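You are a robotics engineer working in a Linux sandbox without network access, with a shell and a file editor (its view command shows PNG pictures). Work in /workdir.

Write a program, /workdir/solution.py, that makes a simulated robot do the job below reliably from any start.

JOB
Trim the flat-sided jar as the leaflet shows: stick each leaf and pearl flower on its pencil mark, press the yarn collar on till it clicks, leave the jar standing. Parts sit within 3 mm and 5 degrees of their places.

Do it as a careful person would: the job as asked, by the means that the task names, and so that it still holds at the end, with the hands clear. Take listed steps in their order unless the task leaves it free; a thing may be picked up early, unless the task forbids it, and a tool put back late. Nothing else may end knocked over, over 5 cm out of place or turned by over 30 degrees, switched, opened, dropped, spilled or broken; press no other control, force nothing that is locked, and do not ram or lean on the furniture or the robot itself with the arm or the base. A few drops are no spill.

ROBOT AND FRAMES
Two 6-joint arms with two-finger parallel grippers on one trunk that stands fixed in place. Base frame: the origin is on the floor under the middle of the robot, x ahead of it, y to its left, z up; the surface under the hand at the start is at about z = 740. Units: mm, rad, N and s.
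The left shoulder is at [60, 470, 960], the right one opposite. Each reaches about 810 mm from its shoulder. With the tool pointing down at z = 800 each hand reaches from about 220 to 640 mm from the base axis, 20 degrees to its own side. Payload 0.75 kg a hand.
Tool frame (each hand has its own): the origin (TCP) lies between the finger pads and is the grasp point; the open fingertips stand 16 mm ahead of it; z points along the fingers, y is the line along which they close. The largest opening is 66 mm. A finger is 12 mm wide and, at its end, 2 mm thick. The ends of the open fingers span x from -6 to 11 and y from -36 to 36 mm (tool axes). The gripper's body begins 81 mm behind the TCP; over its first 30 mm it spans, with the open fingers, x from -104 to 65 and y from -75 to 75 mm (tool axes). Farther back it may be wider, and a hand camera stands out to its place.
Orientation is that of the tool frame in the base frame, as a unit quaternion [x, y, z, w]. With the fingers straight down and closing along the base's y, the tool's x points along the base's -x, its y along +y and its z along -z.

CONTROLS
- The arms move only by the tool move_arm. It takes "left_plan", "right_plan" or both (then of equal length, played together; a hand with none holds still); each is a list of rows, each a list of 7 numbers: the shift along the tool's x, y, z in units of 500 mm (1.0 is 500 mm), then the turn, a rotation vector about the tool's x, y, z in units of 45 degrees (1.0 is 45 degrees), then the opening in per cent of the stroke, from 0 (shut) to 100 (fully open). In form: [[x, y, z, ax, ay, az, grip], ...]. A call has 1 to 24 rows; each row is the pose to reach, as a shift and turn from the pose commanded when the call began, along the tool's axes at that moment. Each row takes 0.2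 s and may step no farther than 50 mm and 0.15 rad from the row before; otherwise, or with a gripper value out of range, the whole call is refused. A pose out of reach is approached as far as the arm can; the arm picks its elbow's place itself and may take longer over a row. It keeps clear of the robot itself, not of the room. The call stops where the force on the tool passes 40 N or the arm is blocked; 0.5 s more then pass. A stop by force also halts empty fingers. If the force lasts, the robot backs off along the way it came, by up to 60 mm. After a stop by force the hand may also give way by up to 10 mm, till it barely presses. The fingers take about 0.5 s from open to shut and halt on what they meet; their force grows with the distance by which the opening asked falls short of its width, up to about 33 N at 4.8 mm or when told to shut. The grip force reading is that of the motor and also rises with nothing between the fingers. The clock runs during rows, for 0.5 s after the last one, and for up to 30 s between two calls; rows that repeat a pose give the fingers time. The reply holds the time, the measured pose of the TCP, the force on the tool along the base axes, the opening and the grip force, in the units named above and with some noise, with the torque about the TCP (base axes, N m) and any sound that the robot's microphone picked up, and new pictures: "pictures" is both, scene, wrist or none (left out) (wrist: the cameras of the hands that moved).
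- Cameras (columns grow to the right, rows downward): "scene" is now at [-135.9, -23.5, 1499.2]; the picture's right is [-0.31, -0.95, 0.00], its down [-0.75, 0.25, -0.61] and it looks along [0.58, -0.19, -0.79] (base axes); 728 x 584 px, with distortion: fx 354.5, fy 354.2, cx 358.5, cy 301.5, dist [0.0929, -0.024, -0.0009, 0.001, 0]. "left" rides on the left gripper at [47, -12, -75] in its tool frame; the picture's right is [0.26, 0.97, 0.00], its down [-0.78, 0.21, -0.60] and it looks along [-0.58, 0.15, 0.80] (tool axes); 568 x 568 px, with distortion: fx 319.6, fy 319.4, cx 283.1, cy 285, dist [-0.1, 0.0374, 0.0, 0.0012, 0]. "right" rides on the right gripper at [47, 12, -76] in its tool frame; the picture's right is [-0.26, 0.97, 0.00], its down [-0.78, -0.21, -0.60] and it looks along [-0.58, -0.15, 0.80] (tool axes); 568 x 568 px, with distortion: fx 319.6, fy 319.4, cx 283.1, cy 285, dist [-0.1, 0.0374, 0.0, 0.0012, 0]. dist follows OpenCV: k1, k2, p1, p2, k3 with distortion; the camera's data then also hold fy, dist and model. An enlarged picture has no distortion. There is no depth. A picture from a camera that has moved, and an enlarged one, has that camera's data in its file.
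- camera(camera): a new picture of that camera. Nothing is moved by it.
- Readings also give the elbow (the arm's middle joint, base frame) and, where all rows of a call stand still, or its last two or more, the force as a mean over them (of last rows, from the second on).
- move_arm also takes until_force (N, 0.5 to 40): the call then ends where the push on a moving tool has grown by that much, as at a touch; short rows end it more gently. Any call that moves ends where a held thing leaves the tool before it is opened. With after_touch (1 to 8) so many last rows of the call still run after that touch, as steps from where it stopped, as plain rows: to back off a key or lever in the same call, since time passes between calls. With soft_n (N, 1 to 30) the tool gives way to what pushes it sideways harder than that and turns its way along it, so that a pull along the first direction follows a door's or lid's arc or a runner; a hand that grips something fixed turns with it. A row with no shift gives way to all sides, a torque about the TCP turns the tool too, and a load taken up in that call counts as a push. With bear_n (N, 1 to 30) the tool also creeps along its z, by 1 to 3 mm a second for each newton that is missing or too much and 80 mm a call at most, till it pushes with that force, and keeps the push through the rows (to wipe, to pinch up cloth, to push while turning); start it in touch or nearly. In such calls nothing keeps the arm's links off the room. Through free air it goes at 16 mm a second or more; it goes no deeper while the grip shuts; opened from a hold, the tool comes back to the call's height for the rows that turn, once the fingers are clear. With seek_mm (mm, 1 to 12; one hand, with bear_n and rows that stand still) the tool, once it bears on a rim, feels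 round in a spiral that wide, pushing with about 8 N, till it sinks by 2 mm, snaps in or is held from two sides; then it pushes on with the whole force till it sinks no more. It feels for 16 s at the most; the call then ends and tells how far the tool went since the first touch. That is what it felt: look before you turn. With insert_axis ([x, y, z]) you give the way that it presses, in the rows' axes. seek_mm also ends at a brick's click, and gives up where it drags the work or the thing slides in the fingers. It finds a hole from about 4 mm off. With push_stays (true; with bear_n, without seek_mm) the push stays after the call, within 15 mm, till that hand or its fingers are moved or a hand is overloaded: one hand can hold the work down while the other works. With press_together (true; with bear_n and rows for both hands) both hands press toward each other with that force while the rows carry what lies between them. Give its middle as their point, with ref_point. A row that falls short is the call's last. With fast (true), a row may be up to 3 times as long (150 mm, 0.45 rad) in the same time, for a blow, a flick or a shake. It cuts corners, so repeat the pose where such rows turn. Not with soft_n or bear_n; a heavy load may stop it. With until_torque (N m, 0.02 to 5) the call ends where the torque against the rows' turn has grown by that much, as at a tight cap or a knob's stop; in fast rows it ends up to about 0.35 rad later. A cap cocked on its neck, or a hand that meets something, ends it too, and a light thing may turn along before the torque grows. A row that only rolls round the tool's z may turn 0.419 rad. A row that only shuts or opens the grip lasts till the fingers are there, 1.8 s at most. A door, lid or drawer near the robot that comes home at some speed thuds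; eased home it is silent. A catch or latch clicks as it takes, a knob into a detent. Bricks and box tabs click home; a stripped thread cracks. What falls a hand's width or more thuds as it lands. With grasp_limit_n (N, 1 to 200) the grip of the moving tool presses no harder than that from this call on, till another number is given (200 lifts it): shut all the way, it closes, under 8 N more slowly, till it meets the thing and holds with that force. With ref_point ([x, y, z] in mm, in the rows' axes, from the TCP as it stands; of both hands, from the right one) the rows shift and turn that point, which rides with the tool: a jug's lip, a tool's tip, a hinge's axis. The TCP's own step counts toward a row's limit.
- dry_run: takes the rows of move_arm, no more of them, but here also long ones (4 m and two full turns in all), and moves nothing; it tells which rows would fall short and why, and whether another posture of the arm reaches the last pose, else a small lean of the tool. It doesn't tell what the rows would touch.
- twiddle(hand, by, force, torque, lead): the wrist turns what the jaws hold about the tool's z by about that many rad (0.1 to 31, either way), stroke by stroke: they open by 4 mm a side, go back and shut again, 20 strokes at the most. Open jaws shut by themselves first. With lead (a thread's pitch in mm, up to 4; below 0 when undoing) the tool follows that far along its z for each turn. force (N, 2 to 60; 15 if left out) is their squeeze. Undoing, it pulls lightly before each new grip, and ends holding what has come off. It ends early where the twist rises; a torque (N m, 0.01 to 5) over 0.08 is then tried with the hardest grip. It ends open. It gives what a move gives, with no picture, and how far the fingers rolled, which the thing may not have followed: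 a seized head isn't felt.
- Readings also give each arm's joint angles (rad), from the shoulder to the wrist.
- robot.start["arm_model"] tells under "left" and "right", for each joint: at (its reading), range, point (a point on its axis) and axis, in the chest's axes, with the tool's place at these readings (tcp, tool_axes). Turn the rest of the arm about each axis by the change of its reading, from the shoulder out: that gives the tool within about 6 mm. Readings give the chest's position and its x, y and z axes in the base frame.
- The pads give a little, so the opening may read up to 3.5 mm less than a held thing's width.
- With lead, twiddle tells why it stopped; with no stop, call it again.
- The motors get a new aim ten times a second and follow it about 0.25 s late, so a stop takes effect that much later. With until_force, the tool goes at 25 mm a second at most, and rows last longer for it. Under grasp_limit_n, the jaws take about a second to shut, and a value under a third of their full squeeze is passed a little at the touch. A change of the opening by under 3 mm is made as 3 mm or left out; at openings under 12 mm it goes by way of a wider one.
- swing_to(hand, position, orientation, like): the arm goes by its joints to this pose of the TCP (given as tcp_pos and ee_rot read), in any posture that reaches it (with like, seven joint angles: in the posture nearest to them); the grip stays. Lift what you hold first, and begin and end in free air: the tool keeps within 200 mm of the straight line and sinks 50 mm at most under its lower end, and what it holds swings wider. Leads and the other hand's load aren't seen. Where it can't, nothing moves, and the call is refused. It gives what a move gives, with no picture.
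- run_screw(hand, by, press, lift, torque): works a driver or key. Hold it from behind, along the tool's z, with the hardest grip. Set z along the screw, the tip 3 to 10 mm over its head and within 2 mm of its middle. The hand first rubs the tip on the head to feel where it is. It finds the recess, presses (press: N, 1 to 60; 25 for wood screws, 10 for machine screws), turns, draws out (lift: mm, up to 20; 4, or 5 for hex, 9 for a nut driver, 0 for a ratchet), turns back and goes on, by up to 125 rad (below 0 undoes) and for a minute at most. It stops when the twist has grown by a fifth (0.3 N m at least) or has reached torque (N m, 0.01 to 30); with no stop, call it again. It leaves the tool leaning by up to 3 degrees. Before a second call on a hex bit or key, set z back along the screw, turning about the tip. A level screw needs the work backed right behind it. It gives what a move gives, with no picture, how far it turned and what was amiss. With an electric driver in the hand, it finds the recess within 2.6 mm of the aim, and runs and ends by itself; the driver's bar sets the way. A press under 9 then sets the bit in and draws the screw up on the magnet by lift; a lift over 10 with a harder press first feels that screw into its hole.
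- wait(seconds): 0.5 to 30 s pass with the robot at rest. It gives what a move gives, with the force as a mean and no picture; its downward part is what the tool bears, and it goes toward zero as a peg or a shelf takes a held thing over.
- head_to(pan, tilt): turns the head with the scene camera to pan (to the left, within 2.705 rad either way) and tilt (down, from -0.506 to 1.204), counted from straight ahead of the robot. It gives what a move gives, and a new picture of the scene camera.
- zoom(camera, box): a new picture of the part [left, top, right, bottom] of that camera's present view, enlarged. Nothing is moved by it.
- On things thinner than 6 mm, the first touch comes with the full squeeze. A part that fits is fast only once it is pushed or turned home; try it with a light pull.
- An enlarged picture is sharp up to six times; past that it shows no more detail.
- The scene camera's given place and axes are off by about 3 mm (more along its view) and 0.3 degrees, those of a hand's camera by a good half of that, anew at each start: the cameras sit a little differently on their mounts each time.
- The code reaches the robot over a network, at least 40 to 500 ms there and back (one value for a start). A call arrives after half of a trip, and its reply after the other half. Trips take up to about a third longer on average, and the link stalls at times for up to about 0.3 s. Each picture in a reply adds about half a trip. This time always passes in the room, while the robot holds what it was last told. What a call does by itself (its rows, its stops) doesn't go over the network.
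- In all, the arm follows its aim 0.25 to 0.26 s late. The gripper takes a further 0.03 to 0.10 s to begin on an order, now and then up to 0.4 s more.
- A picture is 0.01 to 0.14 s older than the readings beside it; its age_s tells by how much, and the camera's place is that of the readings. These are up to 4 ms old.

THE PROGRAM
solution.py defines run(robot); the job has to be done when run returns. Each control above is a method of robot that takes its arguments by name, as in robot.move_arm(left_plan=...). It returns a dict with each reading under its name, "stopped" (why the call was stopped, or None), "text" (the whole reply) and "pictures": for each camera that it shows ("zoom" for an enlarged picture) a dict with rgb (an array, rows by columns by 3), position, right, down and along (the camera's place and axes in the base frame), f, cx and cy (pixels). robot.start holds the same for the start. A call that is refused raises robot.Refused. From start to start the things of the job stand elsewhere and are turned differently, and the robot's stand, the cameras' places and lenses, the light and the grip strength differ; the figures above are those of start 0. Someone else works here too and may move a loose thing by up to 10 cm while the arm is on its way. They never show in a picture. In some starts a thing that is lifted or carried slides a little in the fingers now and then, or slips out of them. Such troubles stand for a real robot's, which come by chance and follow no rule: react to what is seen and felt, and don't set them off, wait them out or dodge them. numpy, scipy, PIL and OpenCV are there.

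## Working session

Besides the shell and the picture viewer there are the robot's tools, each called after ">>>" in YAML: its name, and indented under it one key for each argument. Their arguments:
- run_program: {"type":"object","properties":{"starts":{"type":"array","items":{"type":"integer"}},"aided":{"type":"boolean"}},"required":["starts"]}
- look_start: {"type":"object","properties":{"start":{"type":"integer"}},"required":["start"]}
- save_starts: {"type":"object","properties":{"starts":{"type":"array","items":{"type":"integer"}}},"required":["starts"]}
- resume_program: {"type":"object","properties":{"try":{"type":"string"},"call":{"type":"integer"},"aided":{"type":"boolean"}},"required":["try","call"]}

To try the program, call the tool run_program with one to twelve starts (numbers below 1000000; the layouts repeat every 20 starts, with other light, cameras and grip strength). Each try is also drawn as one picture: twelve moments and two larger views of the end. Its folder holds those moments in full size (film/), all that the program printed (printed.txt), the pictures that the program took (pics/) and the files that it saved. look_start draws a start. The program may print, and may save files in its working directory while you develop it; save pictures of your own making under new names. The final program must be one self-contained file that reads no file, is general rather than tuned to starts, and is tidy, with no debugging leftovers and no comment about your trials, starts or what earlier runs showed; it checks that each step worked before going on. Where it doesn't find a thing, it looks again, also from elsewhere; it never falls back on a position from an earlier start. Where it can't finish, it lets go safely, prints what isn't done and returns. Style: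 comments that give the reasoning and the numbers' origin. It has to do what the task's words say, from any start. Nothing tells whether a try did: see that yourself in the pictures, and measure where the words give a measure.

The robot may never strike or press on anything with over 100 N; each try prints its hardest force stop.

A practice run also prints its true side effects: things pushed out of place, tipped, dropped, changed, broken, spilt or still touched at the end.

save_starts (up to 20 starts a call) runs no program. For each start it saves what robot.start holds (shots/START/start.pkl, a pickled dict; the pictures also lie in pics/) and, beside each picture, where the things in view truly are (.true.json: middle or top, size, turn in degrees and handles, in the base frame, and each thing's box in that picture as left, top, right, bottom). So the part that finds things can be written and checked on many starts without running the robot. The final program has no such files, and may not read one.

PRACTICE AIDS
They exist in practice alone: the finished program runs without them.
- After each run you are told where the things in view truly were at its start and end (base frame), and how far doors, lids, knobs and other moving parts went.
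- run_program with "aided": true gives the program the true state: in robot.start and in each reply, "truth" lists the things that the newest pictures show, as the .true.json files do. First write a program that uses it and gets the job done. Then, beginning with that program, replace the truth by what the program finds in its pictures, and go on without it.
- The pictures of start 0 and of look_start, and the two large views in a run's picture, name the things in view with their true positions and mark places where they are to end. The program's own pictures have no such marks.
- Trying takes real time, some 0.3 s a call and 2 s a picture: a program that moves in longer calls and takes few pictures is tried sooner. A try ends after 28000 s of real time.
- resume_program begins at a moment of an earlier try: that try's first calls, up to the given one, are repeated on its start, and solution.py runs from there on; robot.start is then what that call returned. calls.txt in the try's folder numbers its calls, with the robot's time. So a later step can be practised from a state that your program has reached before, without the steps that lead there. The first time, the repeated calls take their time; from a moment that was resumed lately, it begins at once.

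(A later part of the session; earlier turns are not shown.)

```bash
cd /workdir && sed -n 1,330p src/g_job.py
```

```text
JAR_WEIGHT = 4.0
OVER_PARTS, OVER_JAR = 832.0, 910.0
WIDTHS = {LEAF: 11.0, FLOWER: 15.5, COLLAR: 51.0}
LEVELS = TABLE + np.array([0, 18, 30, 50])
GOOD_ENOUGH = [(2.6, 4.2), (2.0, 3.2), (2.2, 3.5), (2.4, 3.8), (2.5, 4.0)]
SEAT = pose(rot_x(-90), (0, 121, -25))


class Job:
    def __init__(self, robot):
        self.robot = robot
        self.arms = self.left, self.right = Arm(robot, 'left'), Arm(robot, 'right')
        self.table = self.jar = None
        self.face_known = self.collar_on = False
        self.doubted, self.disproved, self.posts = set(), [], []

    @property
    def over(self):
        return OVER_JAR if self.jar is None or is_upright(self.jar.T) else OVER_PARTS

    def alone(self, arm):
        """The arms work in turn, the other one out of the way."""
        (self.left if arm is self.right else self.right).park()
        return arm

    def survey(self, pan):
        for arm in self.arms:
            arm.park()
        for arm in self.arms:
            if arm.mount is arm.given_mount:
                arm.find_mount()
        scene = Scene(self.robot, pan)
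        self.table = table = Table(scene.whole, scene.find_boards(), scene.find_leaflet(), self.disproved)
        shape = self.jar.shape if self.jar else Jar()
        J, self.face_known = scene.find_jar(shape, self.jar and self.jar.T)
        self.jar = Thing(shape, J, (6, 6, 0.3, 0.04))
        left = [part for k, part in enumerate(PARTS) if k not in shape.stuck]
        scene.find_loose(table, self.jar, {COLLAR: int(not self.collar_on), LEAF: left.count(LEAF), FLOWER: left.count(FLOWER)})
        self.posts = self.posts or [thing.T[:2, 3] for thing in table.things if thing.shape in PARTS]
        dbg('SURVEY', self.robot.n, J[:3, 3], heading(J), self.face_known, [(t.shape.kind, t.T[:3, 3].round().tolist()) for t in self.table.things])

    # ---- the jar

    def jar_views(self, arm):
        """Poses in the arm's reach from which its camera sees the jar, the marked side first."""
        jar = self.jar
        middle = apply(jar.T, jar.shape.middle)
        if is_upright(jar.T):
            face = wrap(np.degrees(np.arctan2(-jar.T[1, 2], -jar.T[0, 2])) - arm.outward(middle))
            near = np.clip(face, -90, 90)
            views = [(240, 40, near, 0), (240, 35, near * 0.4, 0), (230, 22, near * 0.7, 55), (230, 22, near * 0.7, -55),
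                     (240, 30, 0, 0), (260, 45, 0, 0), (240, 30, -near * 0.4, 0)]
        else:
            views = [(250, 20, 0, 0), (210, 25, 0, 55), (210, 25, 0, -55), (180, 10, 0, 0), (230, 35, 40, 0), (230, 35, -40, 0)]
        return [V for V in (arm.view(middle, *view) for view in views) if arm.posture(V) is not None]

    def watch_jar(self, arm, T, always=True):
        """Looks at the jar from as many sides as it takes for the tool to come to T within about 1.5 mm."""
        jar, seen, missed = self.jar, 0, 0
        for V in self.jar_views(arm):
            if (seen or not always) and arm.doubt(jar, T) < 1.7:
                return
            self.alone(arm).travel(V, self.over)
            fit = arm.see(jar)
            if fit is None and not self.face_known:
                jar.put(flipped(jar.T), jar.rest.spread)
                fit = arm.see(jar)
                self.face_known = fit is not None
                if fit is None:
                    jar.put(flipped(jar.T), jar.rest.spread)
            seen, missed = seen + (fit is not None), missed + (fit is None)
            self.face_known |= fit is not None and fit.face_shown
            if missed > seen + 1:
                break
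        dbg('  watched', seen, missed, arm.doubt(jar, T))
        if not seen or arm.doubt(jar, T) > 3.5:
            raise Trouble('the jar is not where it was')

    def take_jar(self, arm, grip):
        jar = self.jar
        self.watch_jar(arm, jar.T @ grip, always=False)
        self.alone(arm).jaws(64)
        arm.travel(backed(jar.T @ grip), self.over + 20)
        before = jar.T
        if arm.see(jar) is None or norm(gap(before, jar.T)[:3]) > 6:
            raise Trouble('the jar is not where it was')
        if arm.settle(jar.T @ grip) > 5:
            raise Trouble("the hand does not get to the jar's neck")
        held = inv(arm.tool) @ jar.T
        held[1, 3] -= apply(held, NECK)[1]
        arm.jaws(0)
        arm.held = (jar, held)
        self.check_grip(arm)
        return inv(held)

    def check_grip(self, arm):
        """The pads give, so the opening reads up to 3.5 mm under the width of what is held."""
        width = WIDTHS.get(arm.held[0].shape, 42.0)
        if not width - 4.5 < arm.opening < width + 3:
            dbg('  LOST', arm.opening, self.robot.n)
            if arm.opening < 2:
                arm.held = None
            raise Trouble(f'the {arm.name} hand has not got what it should hold')

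    def leave_jar(self, arm, J):
        self.check_grip(arm)
        arm.jaws(60)
        arm.held = None
        self.jar.put(J, (4, 4, 0.3, 0.06))
        arm.move(backed(arm.tool), step=12)

    def carry_jar(self, to, angle):
        """Takes the standing jar to a place and turns it, or as much of that as one arm can do in one grip."""
        J = self.jar.T
        between_arms = choose_meeting(self.table, self.arms, J) if is_upright(J) else (to + apply(J, NECK)) / 2
        hops = [(to, angle), (to, angle / 2), (to, 0), (between_arms, 0)]
        for (to, angle), arm in [(hop, arm) for hop in hops for arm in self.arms[::-1]]:
            plan = norm(apply(J, NECK)[:2] - to[:2]) + abs(angle) > 5 and carrying(arm, J, to, angle)
            if plan:
                break
        else:
            raise Trouble('no arm can carry the jar from where it stands')
        dbg('CARRY', self.robot.n, arm.name, to, plan[1])
        grip = self.take_jar(arm, plan[0])
        path = gliding(self.jar.T, to, plan[1] - np.degrees(gap(J, self.jar.T)[5]) * (angle != 0))
        swept = np.array([apply(T, FOOT if is_upright(J) else BED) for T in path])
        lift = 10 if self.table.off_boards(swept).min() > 5 else 30
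        if is_upright(J) and self.table.off_things(swept).min() < 5:
            lift = 58
        arm.move(raised(path[0], lift) @ grip, step=8, load=JAR_WEIGHT)
        self.check_grip(arm)
        arm.follow(arm.solve([raised(T, lift) @ grip for T in path[1:]], arm.q), JAR_WEIGHT)
        dbg('  carried', gap(raised(path[-1], lift) @ grip, arm.tool) * [1, 1, 1, 57, 57, 57])
        self.check_grip(arm)
        arm.move(path[-1] @ grip, step=5)
        dbg('  down', gap(path[-1] @ grip, arm.tool) * [1, 1, 1, 57, 57, 57], arm.force)
        self.leave_jar(arm, path[-1])

    def carry_to_bed(self):
        J, bed = self.jar.T, choose_bed(self.table, self.arms)
        goal = rising(bed)[-1] if is_upright(J) else bed @ shift(0, 0, -25) @ pose(rot_y(-upper_side(J))) @ shift(0, 0, 25)
        self.carry_jar(apply(goal, NECK), np.degrees(gap(J, goal)[5]))

    def tip_jar(self):
        """Lays the standing jar on its back, or stands the lying one up, with the edge of its foot on the table."""
        down = is_upright(self.jar.T)
        for arm in self.arms[::-1]:
            grip = tipping(arm, on_its_back(self.jar.T) if down else self.jar.T)
            if grip is not None:
                break
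        else:
            return self.carry_to_bed()
        dbg('TIP', self.robot.n, down, arm.name)
        grip = self.take_jar(arm, grip)
        path = rising(on_its_back(self.jar.T))[::-1] if down else rising(self.jar.T)
        arm.follow(arm.solve([raised(T, 2) @ grip for T in path[:-1]], arm.q), JAR_WEIGHT / 2)
        self.check_grip(arm)
        arm.move(path[-1] @ grip, step=4)
        dbg('  down', gap(path[-1] @ grip, arm.tool) * [1, 1, 1, 57, 57, 57], arm.force)
        self.leave_jar(arm, path[-1])

    def lay_jar(self):
        """Gets the jar on its back where both arms reach its marks."""
        for _ in range(7):
            if self.jar.T[2, 2] > 0.9:
                if beyond_reach(self.arms, self.jar.T) < 4:
                    return
                self.carry_to_bed()
            elif is_upright(self.jar.T):
                arm = self.right if self.jar.T[1, 3] < 120 else self.left
                self.watch_jar(arm, self.jar.T @ neck_grip(30), always=not self.face_known)
                J = on_its_back(self.jar.T)
                bed = apply(J, BED)
                fits = (beyond_reach(self.arms, J) < -5 and self.table.room(bed).min() > 3
                        and self.table.within(bed[BED[:, 1] < 100]).min() > 0 and tipping(self.right, J, [70]) is not None)
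                self.tip_jar() if fits else self.carry_to_bed()
            else:
                self.tip_jar()
        raise Trouble('the jar could not be laid down')

    def stand_jar(self):
        """Gets the jar standing where the left arm reaches it from straight above."""
        for _ in range(4):
            if not is_upright(self.jar.T):
                self.tip_jar()
        if not is_upright(self.jar.T):
            raise Trouble('the jar could not be stood up')
        self.check_trim()
        for _ in range(4):
            if norm((apply(self.jar.T, NECK) - self.left.points[1])[:2]) < 582:
                return
            self.carry_jar(choose_meeting(self.table, self.arms, self.jar.T), 0)
        raise Trouble('the jar could not be brought to the left arm')

    # ---- leaves and flowers

    def loose(self, shape, place):
        """The loose thing of this shape that is nearest to its place. The hands look for what the head can't see."""
        table, jar = self.table, self.jar
        spots = sorted(table.places(130), key=lambda spot: norm(spot - jar.T[:3, 3]))
        while not any(thing.shape is shape for thing in table.things):
            if not spots:
                raise Trouble('a part is not to be seen')
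            spot = spots.pop(0) + [0, 0, TABLE + 15]
            arm = self.left if spot[1] > 0 else self.right
            V = arm.view(spot, 270, 10)
            if arm.posture(V) is not None:
                self.alone(arm).travel(V, OVER_JAR)
                find_loose(arm.look_at(spot, 115), spot[:2], 115, table, jar, {shape: 1})
        return min((thing for thing in table.things if thing.shape is shape), key=lambda thing: norm(gap(thing.T, place)[:2]))

    def others(self, part):
        """The poses of the parts that could be taken for this one."""
        return ([self.jar.T @ T for T in self.jar.shape.stuck.values()]
                + [thing.T for thing in self.table.things if thing is not part])

    def look_round(self, arm, part):
        """A slanted look, which with the one from above gives the part's height. Glitter may glare from one side."""
        for side in (0, 45, -45):
            V = arm.view(part.T[:3, 3], 175, 30, side)
            if arm.posture(V) is not None:
                self.alone(arm).travel(V, self.over)
                if arm.see(part, others=self.others(part)):
                    return
        self.disproved.append(part.T[:3, 3])
        raise Trouble('a part is not where it was')

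    def take_part(self, arm, part, grip, opening):
        """Grips a part that the hand hovers over and has just seen."""
        arm.jaws(opening)
        reached, blocked = arm.approach(part.T @ grip, within=1.3)
        if blocked:
            raise Trouble('the fingers came down on something beside a part')
        held = inv(reached) @ part.T
        held[1, 3] = 0
        arm.jaws(0, 200 if part.shape is COLLAR else 12)
        dbg('  took', self.robot.n, arm.opening, held[:3, 3], arm.force)
        arm.held = (part, held)
        self.check_grip(arm)

    def look_with(self, arm, points):
        """A picture of the held part and the points. It tells anew how the part sits in the fingers."""
        self.check_grip(arm)
        part, held = arm.held
        picture = arm.look_at(np.vstack([apply(arm.tool @ held, part.shape.cloud), points]), 6)
        if part.shape is not FLOWER:
            slack = 0.05 if part.shape is COLLAR else 0.003
            fit = recognise(picture, part.shape, arm.tool @ held, np.array([1, 1, 0.4, slack, slack, 0.06]), 6)
            slid = gap(arm.tool @ held, fit.T) if fit else np.zeros(6)
            dbg('  in hand', self.robot.n, fit and (slid * [1, 1, 1, 57, 57, 57], round(fit.share, 2)))
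            if norm(slid[:3]) > 2.6 or (part.shape is LEAF and abs(slid[5]) > 0.085):
                arm.held = (part, inv(arm.tool) @ fit.T)
        picture.hide(apply(arm.tool @ arm.held[1], part.shape.cloud * 1.15))
        return picture

    def set_part(self, arm, k, grip, aside):
        """Carries the held part to mark k, lets it go there and hovers over it."""
        jar, part = self.jar, arm.held[0]
        for _ in range(2):
            before = jar.T
            arm.travel(hovering(jar.T @ MARKS[k] @ grip), OVER_PARTS)
            if arm.see(jar, self.look_with(arm, apply(jar.T @ MARKS[k], ring(34, 0)))) is None:
                raise Trouble('the jar is not where it was')
            if norm(gap(before, jar.T)[:3]) < 8:
                break
        held = arm.held[1]
        T = jar.T @ MARKS[k] @ grip
        lies = T @ held
        miss = gap(lies, jar.T @ MARKS[k] @ shift(*aside, 0))
        T = shift(*miss[:2], 0.4 + max(miss[2], -0.5)) @ about(T, lies[:3, 3], turn([0, 0, miss[5]]))
        arm.approach(T, within=0.9)
        self.check_grip(arm)
        dbg('  set', self.robot.n, arm.force)
        arm.jaws(WIDTHS[part.shape] + 4.5)
        arm.held = None
        part.put(jar.T @ MARKS[k], (3, 3, 0.3, 0.15))
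        self.rise(arm, T)

    def rise(self, arm, T):
        arm.follow(arm.solve([raised(T, 4), raised(T, 12), raised(T, 28), hovering(T)], arm.q))

    def check_part(self, arm, part, k):
        """Where the part lies in the frame of mark k, from one picture of both it and the jar."""
        jar = self.jar
        jar.put(pose(jar.T[:3, :3], [*jar.T[:2, 3], TABLE + 50]), (3, 3, 0.3, 0.03))
        picture = arm.look_at(apply(jar.T @ MARKS[k], ring(42, 0)), 0)
        if arm.see(part, picture, self.others(part)) is None:
            raise Trouble('a part is not where it was put')
        picture.hide(apply(part.T, part.shape.cloud * 1.2))
        if arm.see(jar, picture) is None:
            raise Trouble('the jar is not where it was')
        off = inv(jar.T @ MARKS[k]) @ part.T
        dbg(' OFF', k, off[:3, 3], heading(off))
        return off

    def stick(self, k):
        shape, arm = PARTS[k], self.arms[PARTS[k] is FLOWER]
        self.lay_jar()
        jar, part = self.jar, self.loose(shape, self.jar.T @ MARKS[k])
        dbg('STICK', k, self.robot.n, arm.reply['clock'])
        _, grip = choose_grip(arm, self.table, shape, part.T, jar.T @ MARKS[k], 0.5)
        self.watch_jar(arm, jar.T @ MARKS[k] @ grip, always=False)
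        self.look_round(arm, part)
        P, grip = choose_grip(arm, self.table, shape, part.T, jar.T @ MARKS[k], 0.5)
        arm.travel(hovering(P @ grip), OVER_PARTS)
        rest = part.rest
        if arm.see(part, others=self.others(part)) is None or part.rest is not rest:
            raise Trouble('a part is not where it was')
        level = LEVELS[abs(LEVELS - part.T[2, 3]).argmin()]
        dbg('  level', part.T[2, 3])
        rest.prior[2, 3], rest.spread[2] = level + shape.middle[2], 0.4
        arm.locate(part)
        part.T = part.T @ pose(rot_z(shape.period * round(wrap(heading(P) - heading(part.T)) / shape.period)))
        off = inv(jar.T @ MARKS[k]) @ part.T
        if norm(off[:2, 3]) < 6:
            off = self.check_part(arm, part, k)
        for tries, (far, turned) in enumerate(GOOD_ENOUGH, 1):
            if norm(off[:2, 3]) < far and abs(wrap(heading(off), shape.period)) < turned:
                break
            if tries == len(GOOD_ENOUGH):
                raise Trouble('a part will not lie on its mark')
            self.distrust_neighbours(part)
            fetched = part.T[2, 3] < TABLE + 40
            self.take_part(arm, part, grip, WIDTHS[shape] + (14 if fetched else 4.5))
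            self.set_part(arm, k, grip, -arm.habit * [fetched, 1])
            off = self.check_part(arm, part, k)
            arm.habit += 0.45 * np.clip(off[:2, 3], -2.5, 2.5) * [fetched, 1]
        self.press_part(arm, part, k, grip)

    def distrust_neighbours(self, part):
```

```bash
cd /workdir && sed -n '331,$p' src/g_job.py; cat src/dev.py src/x6.py
```

```text
        """A finger that goes between two leaves can shear the stuck one off, so that one is to be pressed again."""
        self.doubted |= {k for k, T in self.jar.shape.stuck.items() if norm(gap(self.jar.T @ T, part.T)[:3]) < 22.5}

    def unstick(self, k):
        self.table.things.append(Thing(PARTS[k], self.jar.T @ self.jar.shape.stuck.pop(k), (3, 3, 0.3, 0.15)))

    def press_part(self, arm, part, k, grip):
        top = part.T @ shift(0, 0, part.shape.cloud[:, 2].max()) @ grip
        arm.jaws(0)
        arm.approach(raised(top, 0.7), within=1.3)
        pressed, T = arm.push(12, 5)
        dbg('  pressed', self.robot.n, pressed, gap(top, T)[:3], arm.heard)
        self.rise(arm, top)
        off = self.check_part(arm, part, k)
        if pressed < 6 or abs(gap(top, T)[2]) > 3.5:
            raise Trouble('a part was not pressed on')
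        if norm(off[:2, 3]) > 2.9 or abs(wrap(heading(off), part.shape.period)) > 4.8:
            raise Trouble('a part slid from its mark when it was pressed')
        self.jar.shape.stuck[k] = MARKS[k] @ off
        self.table.things.remove(part)

    def check_trim(self):
        """With the jar standing, a part that did not stick has fallen off."""
        jar, missing = self.jar, set(self.jar.shape.stuck)
        for arm in self.arms[::-1]:
            for V in self.jar_views(arm)[:3]:
                self.alone(arm).travel(V, OVER_JAR)
                picture = arm.look_at(apply(jar.T, jar.shape.cloud), 20)
                fit = arm.see(jar, picture)
                if fit is None:
                    raise Trouble('the jar is not where it was')
                if not fit.face_shown:
                    continue
                fits = {k: Fit([picture], PARTS[k], jar.T @ jar.shape.stuck[k], [1, 1, 1, 0.02, 0.02, 0.02], (3, 2, 1, 0.7))
                        for k in missing}
                dbg('  trim', self.robot.n, [(k, round(f.share, 2), round(f.pearls, 2)) for k, f in fits.items()])
                missing = {k for k in missing if not fits[k].good}
                if not missing:
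                    return
        for k in missing:
            del jar.shape.stuck[k]
        raise Trouble('a part has come off the jar')

    # ---- the collar

    def find_collar(self, arm, collar):
        """Fits the collar, tilt and all, to two pictures from different sides."""
        pictures, T = [], collar.T
        for view in ((200, 25, 0, 0), (170, 5, 0, 0), (190, 25, 50, 0), (190, 25, -50, 0), (230, 40, 0, 0)):
            V = arm.view(T[:3, 3], *view)
            if arm.posture(V) is None:
                continue
            self.alone(arm).travel(V, self.over)
            picture = arm.look_at(T[:3, 3], 65)
            guesses = [T] + [shift(*T[:2, 3], 0) @ G for G in collar_poses()]
            for _, G in search(picture, COLLAR, guesses, 35)[:1]:
                fit = Fit(pictures + [picture], COLLAR, G, [8, 8, 8, 0.3, 0.3, 0.3], (5, 3, 2, 1, 0.7))
                dbg('  collar', self.robot.n, fit.T[:3, 3], fit.T[:3, 2], fit.share)
                if fit.good:
                    pictures.append(picture)
                    T = fit.T
            if len(pictures) == 2:
                collar.put(T, collar.rest.spread)
                return
        raise Trouble('the collar is not where it was')

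    def put_aside(self, arm):
        """Puts what the hand holds on the nearest free spot of the table or a board."""
        part, held = arm.held
        places = self.table.places(10)
        off = self.table.off_boards(places)
        taken = np.vstack([apply(self.jar.T, self.jar.shape.cloud)[:, :2], *self.posts])
        clear = np.linalg.norm(places[:, None, :2] - taken, axis=-1).min(1) - 15
        spare = np.min([abs(off), self.table.off_things(places, part), self.table.within(places), clear], 0)
        places[:, 2] = TABLE + 18 * (off < 0)
        now = arm.tool @ held
        lowest = min(apply(now, part.shape.cloud)[:, 2].min(), apply(arm.tool, TIP)[2])
        free = places[spare > part.shape.radius + 20]
        for place in sorted(free, key=lambda place: norm(place[:2] - now[:2, 3]) + 0.5 * norm(place - arm.points[1]) - 10 * place[2]):
            T = shift(*place - [*now[:2, 3], lowest - 0.5]) @ arm.tool
            if arm.postures([T, hovering(T)]) is not None:
                arm.travel(raised(T, 35), self.over)
                arm.approach(T, within=3)
                arm.jaws(WIDTHS[part.shape] + 12)
                arm.held = None
                part.put(T @ held, (5, 5, 3, 0.1))
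                arm.move(raised(T, 45))
                return
        raise Trouble('there is no room to put a part down')

    def take_collar(self, arm, collar):
        """A leaning collar is gripped where its wall is upright, and laid flat first."""
        for _ in range(3):
            self.find_collar(arm, collar)
            axis, middle = collar.T[:3, 2] * np.sign(collar.T[2, 2]), collar.T[:3, 3]
            flat = axis[2] > 0.98
            here = pose(rot_z(np.degrees(np.arctan2(axis[1], axis[0]))), middle)
            if flat:
                P, grip = choose_grip(arm, self.table, COLLAR, here, self.jar.T @ SEAT, -3, range(0, 360, 30))
            else:
                P, grip = choose_grip(arm, self.table, LEAF, here, here, -1)
            arm.jaws(66)
            arm.travel(hovering(P @ grip), self.over)
            tilt = np.eye(4) if flat else inv(P) @ collar.T
            fit = recognise(arm.look_at(middle, 40), COLLAR, P @ tilt, np.array([1.5, 1.5, 0.5, 0.01, 0.01, 0.01]), 10)
            dbg('  over collar', fit and (fit.T[:3, 3] - middle, fit.share))
            if fit is None or norm(fit.T[:3, 3] - middle) > 5:
                raise Trouble('the collar is not where it was')
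            collar.T = pose(P[:3, :3], fit.T[:3, 3])
            self.take_part(arm, collar, grip, 66)
            if flat:
                return grip
            arm.held = (collar, arm.held[1] @ tilt)
            arm.move(raised(arm.tool, 40), step=10)
            self.check_grip(arm)
            self.put_aside(arm)
        raise Trouble('the collar will not lie flat')

    def press_collar(self):
        self.stand_jar()
        arm, jar, collar = self.left, self.jar, self.loose(COLLAR, self.jar.T)
        dbg('COLLAR', self.robot.n, arm.reply['clock'])
        self.watch_jar(arm, jar.T @ neck_grip(0, 90))
        grip = self.take_collar(arm, collar)
        for _ in range(3):
            arm.travel(hovering(jar.T @ SEAT @ grip, COLLAR), OVER_JAR + 10)
            before = jar.T
            if arm.see(jar, self.look_with(arm, apply(jar.T, jar.shape.cloud))) is None:
                raise Trouble('the jar is not where it was')
            T = jar.T @ SEAT @ grip
            T = shift(*gap(T @ arm.held[1], jar.T @ SEAT)[:3]) @ T
            arm.approach(raised(T, 20), within=1.0)
            self.check_grip(arm)
            arm.heard = ''
            arm.move(raised(T, 1), step=4)
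            dbg('  on neck', gap(T, arm.tool)[:3], arm.force, arm.heard)
            if gap(T, arm.tool)[2] < 8:
                break
            arm.move(raised(T, 30), step=8)
        else:
            raise Trouble('the collar will not go over the neck')
        for force in (12, 18, 24, 29):
            if not arm.heard:
                pressed, at = arm.push(force, 3)
                dbg('  push', force, pressed, gap(T, at)[:3], arm.heard)
        arm.jaws(66)
        arm.held = None
        arm.move(raised(T, 22), step=8)
        if not arm.heard:
            arm.jaws(45)
            arm.approach(raised(T, 12), within=1.5)
            for force in (20, 26, 31):
                if not arm.heard:
                    pressed, at = arm.push(force, 3)
                    dbg('  rim push', force, pressed, gap(T, at)[:3], arm.heard)
        self.collar_on = bool(arm.heard)
        arm.move(raised(T, 50), step=10)
        self.table.things.remove(collar)
        fit = recognise(arm.look_at(apply(jar.T, NECK), 50), COLLAR, jar.T @ SEAT, np.array([2, 2, 2, 0.05, 0.05, 0.01]), 10)
        dbg('  seated', self.robot.n, fit and (gap(jar.T @ SEAT, fit.T), fit.share))
        if not self.collar_on:
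            raise Trouble('the collar did not click')

    # ---- the whole

    def let_go(self, arm):
        """Sets down what the hand may hold and draws the hand back."""
        if arm.held and arm.held[0].shape in WIDTHS and arm.opening > 4:
            arm.move(raised(arm.tool, max(0, self.over - arm.tool[2, 3])))
            self.put_aside(arm)
        elif arm.held and arm.opening > 4:
            taken = self.jar.T @ inv(arm.held[1])
            if norm(gap(taken, arm.tool)[:3]) > 8:
                arm.move(raised(arm.tool, 15))
                arm.move(raised(taken, arm.tool[2, 3] - taken[2, 3] if is_upright(arm.tool @ arm.held[1]) else 15))
                arm.move(taken, step=5)
            arm.jaws(60)
        arm.held = None
        if not arm.parked and arm.tool[2, 3] < self.over:
            T = backed(arm.tool)
            arm.move(T if arm.posture(T) is not None else raised(arm.tool, 30), step=12)

    def left_to_do(self):
        names = ['leaf'] * 3 + ['flower'] * 4
        return ([f'{name} {k + 1}' for k, name in enumerate(names) if self.jar is None or k not in self.jar.shape.stuck]
                + ['the collar'] * (not self.collar_on))

    def work(self):
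        """Does the next step till none is left. After any trouble the hands are cleared and all is looked for anew."""
        troubles, fresh = [], False
        for _ in range(30):
            if not self.left_to_do() or troubles.count(self.left_to_do()) == 5:
                break
            try:
                if not fresh:
                    for arm in self.arms:
                        self.let_go(arm)
                    self.survey(pan=(0, 0.15, -0.15)[len(troubles) % 3])
                    fresh = True
                if self.doubted and not any(thing.T[2, 3] > TABLE + 40 for thing in self.table.things):
                    self.unstick(self.doubted.pop())
                bare = [k for k in range(7) if k not in self.jar.shape.stuck]
                self.stick(bare[0]) if bare else self.press_collar()
            except (Trouble, self.robot.Refused) as trouble:
                print('Looking again:', trouble)
                dbg('TROUBLE', self.robot.n, trouble)
                troubles.append(self.left_to_do())
                fresh = False
        for arm in self.arms:
            for clear in (lambda: self.let_go(arm), arm.park):
                try:
                    clear()
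                except (Trouble, self.robot.Refused) as trouble:
                    print('While clearing the hands:', trouble)
        print('Not done: ' + ', '.join(self.left_to_do()) if self.left_to_do() else 'The jar is trimmed.')
        dbg('END', self.robot.n, self.left.reply['clock'], np.degrees(self.left.offsets), np.degrees(self.right.offsets))


import builtins, pickle
np.set_printoptions(precision=2, suppress=True, linewidth=200)
_f = open('dbg.txt', 'w')
def dbg(*a, **k): builtins.print(*a, **k, file=_f, flush=True)
def truth(r, name): return [t for t in r['truth'] if name in t['name']]
def show(a, t=''):
    T = a.tool; r = a.reply
    dbg(t, r['clock'], T[:3, 3], np.degrees(rotvec(T[:3, :3] @ DOWN.T)), 'F', a.force, 'M', r[a.name+'_ft_torque'], 'g', a.opening, r[a.name + '_grip_force'], 'c-q', np.round((a.aim - a.q) * 1000, 1), r['stopped'] or '', [l for l in r['text'].split('\n') if 'ound' in l or 'click' in l])
def szoom(robot, P, w=50):
    s = Picture(robot.start['pictures']['scene']) if 'scene' in robot.start['pictures'] else SCENE
    m = s.project(np.array(P, float))
    return robot.zoom(camera='scene', box=[int(m[0] - w), int(m[1] - w * .8), int(m[0] + w), int(m[1] + w * .8)])
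class Rec:
    """records every reply; replays the first n of an earlier record"""
    def __init__(s, robot, replay=None, n=0):
        s.robot = robot; s.Refused = getattr(robot, 'Refused', RuntimeError); s.old = []
        s.out = open('rec.pkl', 'wb'); s.n = 0
        if replay:
            f = open(replay + '/rec.pkl', 'rb')
            try:
                while len(s.old) <= n: s.old.append(pickle.load(f))
            except EOFError: pass
            first = s.old.pop(0); s.start = unpack(first[2]); pickle.dump(first, s.out)
        else:
            s.start = robot.start; pickle.dump(('start', {}, pack(s.start)), s.out)
    def __getattr__(s, name):
        def call(**k):
            s.n += 1
            if s.old:
                item = s.old.pop(0)
                if item[0] != name: raise RuntimeError(f'replay diverged at {s.n}: {item[0]} vs {name}')
                pickle.dump(item, s.out); s.out.flush()
                if item[2] is None: raise s.Refused('replayed')
                return unpack(item[2])
            try: r = getattr(s.robot, name)(**k)
            except s.Refused as e:
                dbg('REFUSED', name, e); pickle.dump((name, k, None), s.out); raise
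            pickle.dump((name, k, pack(r)), s.out); s.out.flush()
            return r
        return call
def pack(r):
    r = dict(r); r['pictures'] = {c: dict(p, rgb=cv2.imencode('.png', np.asarray(p['rgb']))[1]) for c, p in (r.get('pictures') or {}).items()}; return r
def unpack(r):
    r = dict(r); r['pictures'] = {c: dict(p, rgb=cv2.imdecode(p['rgb'], 1)) for c, p in r['pictures'].items()}; return r
def records(path):
    f = open(path + '/rec.pkl', 'rb')
    try:
        while True: yield pickle.load(f)
    except EOFError: pass
def run(robot):
    Job(Rec(robot)).work()
```

```bash
cd /workdir; cat starts.txt | head -40; cat src/x10.py; cat off.py | head -70
```

```text
--- 0 [338.5, 99.2, 1001.8] [288.2, -205.1, 1113.3] [-0.318, 0.911] [0.0, -0.1, 959.9] [-135.9  -23.5 1499.2]
    flat-sided jar [455.0, -100.0, 804.0] [76.0, 50.0, 129.0] -90.0 0 [740.0, 869.0]
    glitter leaf [326.0, 132.0, 772.0] [28.0, 11.0, 4.0] -92.0 0 [770.0, 774.0]
    glitter leaf [391.0, 130.0, 772.0] [28.0, 11.0, 4.0] -92.0 0 [770.0, 774.0]
    glitter leaf [456.0, 128.0, 772.0] [28.0, 11.0, 4.0] -92.0 0 [770.0, 774.0]
    large pearl flower [409.0, -325.0, 773.0] [16.0, 15.0, 6.0] -80.0 0 [770.0, 776.0]
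    large pearl flower [423.0, -399.0, 773.0] [16.0, 15.0, 6.0] -63.0 0 [770.0, 776.0]
    large pearl flower [483.0, -312.0, 773.0] [16.0, 15.0, 6.0] -46.0 0 [770.0, 776.0]
    large pearl flower [497.0, -386.0, 773.0] [16.0, 15.0, 6.0] -29.0 0 [770.0, 776.0]
    yarn collar [468.0, 189.0, 766.0] [51.0, 51.0, 16.0] -77.0 0 [758.0, 773.0]
    leaf board [392.0, 165.0, 755.0] [200.0, 240.0, 30.0] -92.0 0 [740.0, 770.0]
    jar leaflet [710.0, 5.0, 873.0] [420.0, 193.0, 265.0] -78.0 0 [740.0, 1005.0]
    flower board [462.0, -362.0, 755.0] [200.0, 240.0, 30.0] -80.0 0 [740.0, 770.0]
--- 1 [287.1, 29.6, 1064.4] [359.6, -212.8, 1060.8] [-0.017, 1.045] [0.0, -0.0, 960.0] [-1.4020e+02 -1.3000e+00  1.4897e+03]
    flat-sided jar [455.0, -100.0, 804.0] [76.0, 50.0, 129.0] -90.0 0 [740.0, 869.0]
    glitter leaf [330.0, 141.0, 772.0] [28.0, 11.0, 4.0] -86.0 0 [770.0, 774.0]
    glitter leaf [395.0, 146.0, 772.0] [28.0, 11.0, 4.0] -86.0 0 [770.0, 774.0]
    glitter leaf [460.0, 150.0, 772.0] [28.0, 11.0, 4.0] -86.0 0 [770.0, 774.0]
    large pearl flower [344.0, -278.0, 773.0] [16.0, 15.0, 6.0] -87.0 0 [770.0, 776.0]
    large pearl flower [348.0, -353.0, 773.0] [16.0, 15.0, 6.0] -70.0 0 [770.0, 776.0]
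    large pearl flower [419.0, -273.0, 773.0] [16.0, 15.0, 6.0] -53.0 0 [770.0, 776.0]
    large pearl flower [423.0, -348.0, 773.0] [16.0, 15.0, 6.0] -36.0 0 [770.0, 776.0]
    yarn collar [271.0, 103.0, 762.0] [51.0, 51.0, 16.0] -8.0 41 [737.0, 787.0]
    flower board [391.0, -320.0, 755.0] [200.0, 240.0, 30.0] -87.0 0 [740.0, 770.0]
    leaf board [393.0, 181.0, 755.0] [200.0, 240.0, 30.0] -86.0 0 [740.0, 770.0]
    jar leaflet [702.0, -119.0, 873.0] [420.0, 193.0, 265.0] -86.0 0 [740.0, 1005.0]
--- 2 [321.7, 146.2, 1059.4] [326.0, -135.1, 1002.6] [-0.093, 1.018] [0.1, 0.0, 960.0] [-138.8   -6.4 1491.6]
    flat-sided jar [505.0, -50.0, 804.0] [76.0, 50.0, 129.0] -90.0 0 [740.0, 869.0]
    glitter leaf [401.0, 195.0, 772.0] [28.0, 11.0, 4.0] -79.0 0 [770.0, 774.0]
    glitter leaf [465.0, 208.0, 772.0] [28.0, 11.0, 4.0] -79.0 0 [770.0, 774.0]
    glitter leaf [529.0, 220.0, 772.0] [28.0, 11.0, 4.0] -79.0 0 [770.0, 774.0]
    large pearl flower [426.0, -208.0, 773.0] [16.0, 15.0, 6.0] -101.0 0 [770.0, 776.0]
    large pearl flower [413.0, -282.0, 773.0] [16.0, 15.0, 6.0] -84.0 0 [770.0, 776.0]
    large pearl flower [500.0, -222.0, 773.0] [16.0, 15.0, 6.0] -67.0 0 [770.0, 776.0]
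    large pearl flower [486.0, -295.0, 773.0] [16.0, 15.0, 6.0] -50.0 0 [770.0, 776.0]
    yarn collar [343.0, 281.0, 766.0] [51.0, 51.0, 16.0] -163.0 0 [758.0, 773.0]
    flower board [462.0, -260.0, 755.0] [200.0, 240.0, 30.0] -101.0 0 [740.0, 770.0]
    leaf board [458.0, 242.0, 755.0] [200.0, 240.0, 30.0] -79.0 0 [740.0, 770.0]
--- 3 [336.4, 104.2, 1033.3] [260.4, -125.0, 1072.3] [-0.047, 0.972] [-0.1, 0.1, 960.2] [-135.8   -3.3 1494.7]
    flat-sided jar [505.0, -50.0, 804.0] [76.0, 50.0, 129.0] -90.0 0 [740.0, 869.0]
class Cut(Exception): pass
def upto(robot, d, N):
    rec = Rec(robot, '/workdir/runs/' + d, N); job = Job(rec); stick = job.stick
    def cut(k):
        if rec.n >= N: raise Cut
        stick(k)
    job.stick = cut
    try: job.work()
    except Cut: pass
    job.stick = stick
    return job

def hover(job, k):
    arm = job.arms[k > 2]; job.unstick(k); part = job.table.things[-1]
    _, grip = choose_grip(arm, job.table, PARTS[k], part.T, job.jar.T @ MARKS[k], 0.5)
    return arm, part, grip
def press(job, arm, part, k, grip, force, rows):
    push = arm.push; arm.push = lambda f, r: push(force, rows)
    try: job.press_part(arm, part, k, grip)
    except Trouble as t: print(k, t); job.jar.shape.stuck[k] = MARKS[k]; job.table.things.remove(part)
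    del arm.push
def again(job, k, force, rows):
    arm, part, grip = hover(job, k)
    job.check_part(arm, part, k)
    job.take_part(arm, part, grip, WIDTHS[part.shape] + 4.5)
    for h in (1.5, 3, 4.5, 6, 8): arm.move(raised(part.T @ grip, h)); show(arm, 'lift')
    job.set_part(arm, k, grip, (0, 0)); job.check_part(arm, part, k)
    press(job, arm, part, k, grip, force, rows)
def held_push(job, k, force):
    arm = job.arms[k > 2]; jaws = arm.jaws
    def opening(w, f=200):
        if arm.held and w > 5 and force: dbg('HELD PUSH', k, arm.push(force, 5)[0])
        jaws(w, f)
    arm.jaws = opening
    def skip(arm, part, k, grip): job.jar.shape.stuck[k] = inv(job.jar.T) @ part.T; job.table.things.remove(part)
    job.press_part = skip
    job.stick(k)
    del arm.jaws, job.press_part
def run(robot):
    job = upto(robot, '025_start56', 92)
    GOOD_ENOUGH[0] = (5, 9)
    arm, part, grip = hover(job, 0); press(job, arm, part, 0, grip, 22, 12)
    job.stick(1); again(job, 1, 12, 5)
    held_push(job, 2, 2); again(job, 2, 12, 5)
    job.stick(3); again(job, 3, 22, 12)
    held_push(job, 4, 6)
    held_push(job, 5, 1)
    held_push(job, 6, 0); arm, part, grip = hover(job, 6); press(job, arm, part, 6, grip, 2, 3)
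    job.tip_jar()
    try: job.check_trim(); print('all there')
    except Trouble as t: print(t, list(job.jar.shape.stuck))
import glob,sys,os
for f in sorted(glob.glob('/workdir/src/[a-w]_*.py')): exec(open(f).read())
exec(open('/workdir/src/dev.py').read().replace("open('dbg.txt', 'w')","sys.stdout"))
import json,time
class R: pass
def load(n):
    r=R(); r.start=pickle.load(open(f'/workdir/shots/{n}/start.pkl','rb'))
    th={}
    for c in('scene','left','right'):
        for t in json.load(open(f'/workdir/shots/{n}/pics/000_{c}.true.json'))['things']: th[(t['name'],tuple(t['centre']))]=t
    return r,list(th.values())
def replies(d): return [r for n,k,r in records(glob.glob(f'/workdir/runs/{d}*')[0]) if r and r['pictures'] and n!='start']
def pic(r): return Picture(list(unpack(r)['pictures'].values())[0])
def draw(p,fits,size=400,box=None):
    im=p.rgb.copy(); im[p.clear<.5]=im[p.clear<.5]//2+np.uint8([40,0,40]); s=3; im=cv2.resize(im,None,fx=s,fy=s,interpolation=cv2.INTER_CUBIC); U=[]
    for f in fits:
        P,N,K,S,_,O,F,V=measure(p,f.shape,f.T,f.shape.cell); U.append(p.project(P))
    if box and U:
        u=np.vstack(U); c=(u.min(0)+u.max(0))/2*s; h=np.ptp(u,axis=0).max()*s*box/2
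    else: c=np.array(im.shape[1::-1])/2; h=c.max()
    k=size/(2*h); im=cv2.warpAffine(cv2.GaussianBlur(im,(0,0),max(.4/k,.3)),np.array([[k,0,(h-c[0])*k],[0,k,(h-c[1])*k]]),(size,size))
    for f in fits:
        P,N,K,S,_,O,F,V=measure(p,f.shape,f.T,f.shape.cell)
        for u,ok in zip((((p.project(P)+.5)*s-.5)+h-c)*k,F&(abs(O-f.swell*(K!=LINE))<2*S+.1)): cv2.circle(im,tuple(int(round(x)) for x in u),1,(0,255,0) if ok else (255,0,0),-1)
    return im
def save(ims,cols,out='/workdir/pics/m.png'):
    ims=list(ims)
    while len(ims)%cols: ims.append(0*ims[0])
    cv2.imwrite(out,np.vstack([np.hstack(ims[i:i+cols]) for i in range(0,len(ims),cols)])[...,::-1])

def cases(d,shape=None,ns=None):
    d=glob.glob(f'/workdir/runs/{d}*')[0]; C=[c for c in pickle.load(open(d+'/see.pkl','rb')) if shape in(None,c['shape']) and (ns is None or c['n'] in ns)]
    want={c['n'] for c in C}; R={i:r for i,(n,k,r) in enumerate(records(d)) if i in want}
    for c in C:
        p=pic(R[c['n']]); p.T=c['T']; p.cast=c['cast']; p.clear=cv2.imdecode(c['clear'],0).astype(np.float32)
        sh=Jar() if c['shape']=='JAR' else globals()[c['shape']]
        if c['shape']=='JAR':
            sh.stuck=c['stuck']
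            if '/023_' in d:
                sh.stuck={k:shift(0,1,0)@T for k,T in sh.stuck.items()}
                for key in('expected','found'): c[key]=None if c[key] is None else c[key]@shift(0,-1,0)
        yield c,p,sh
```

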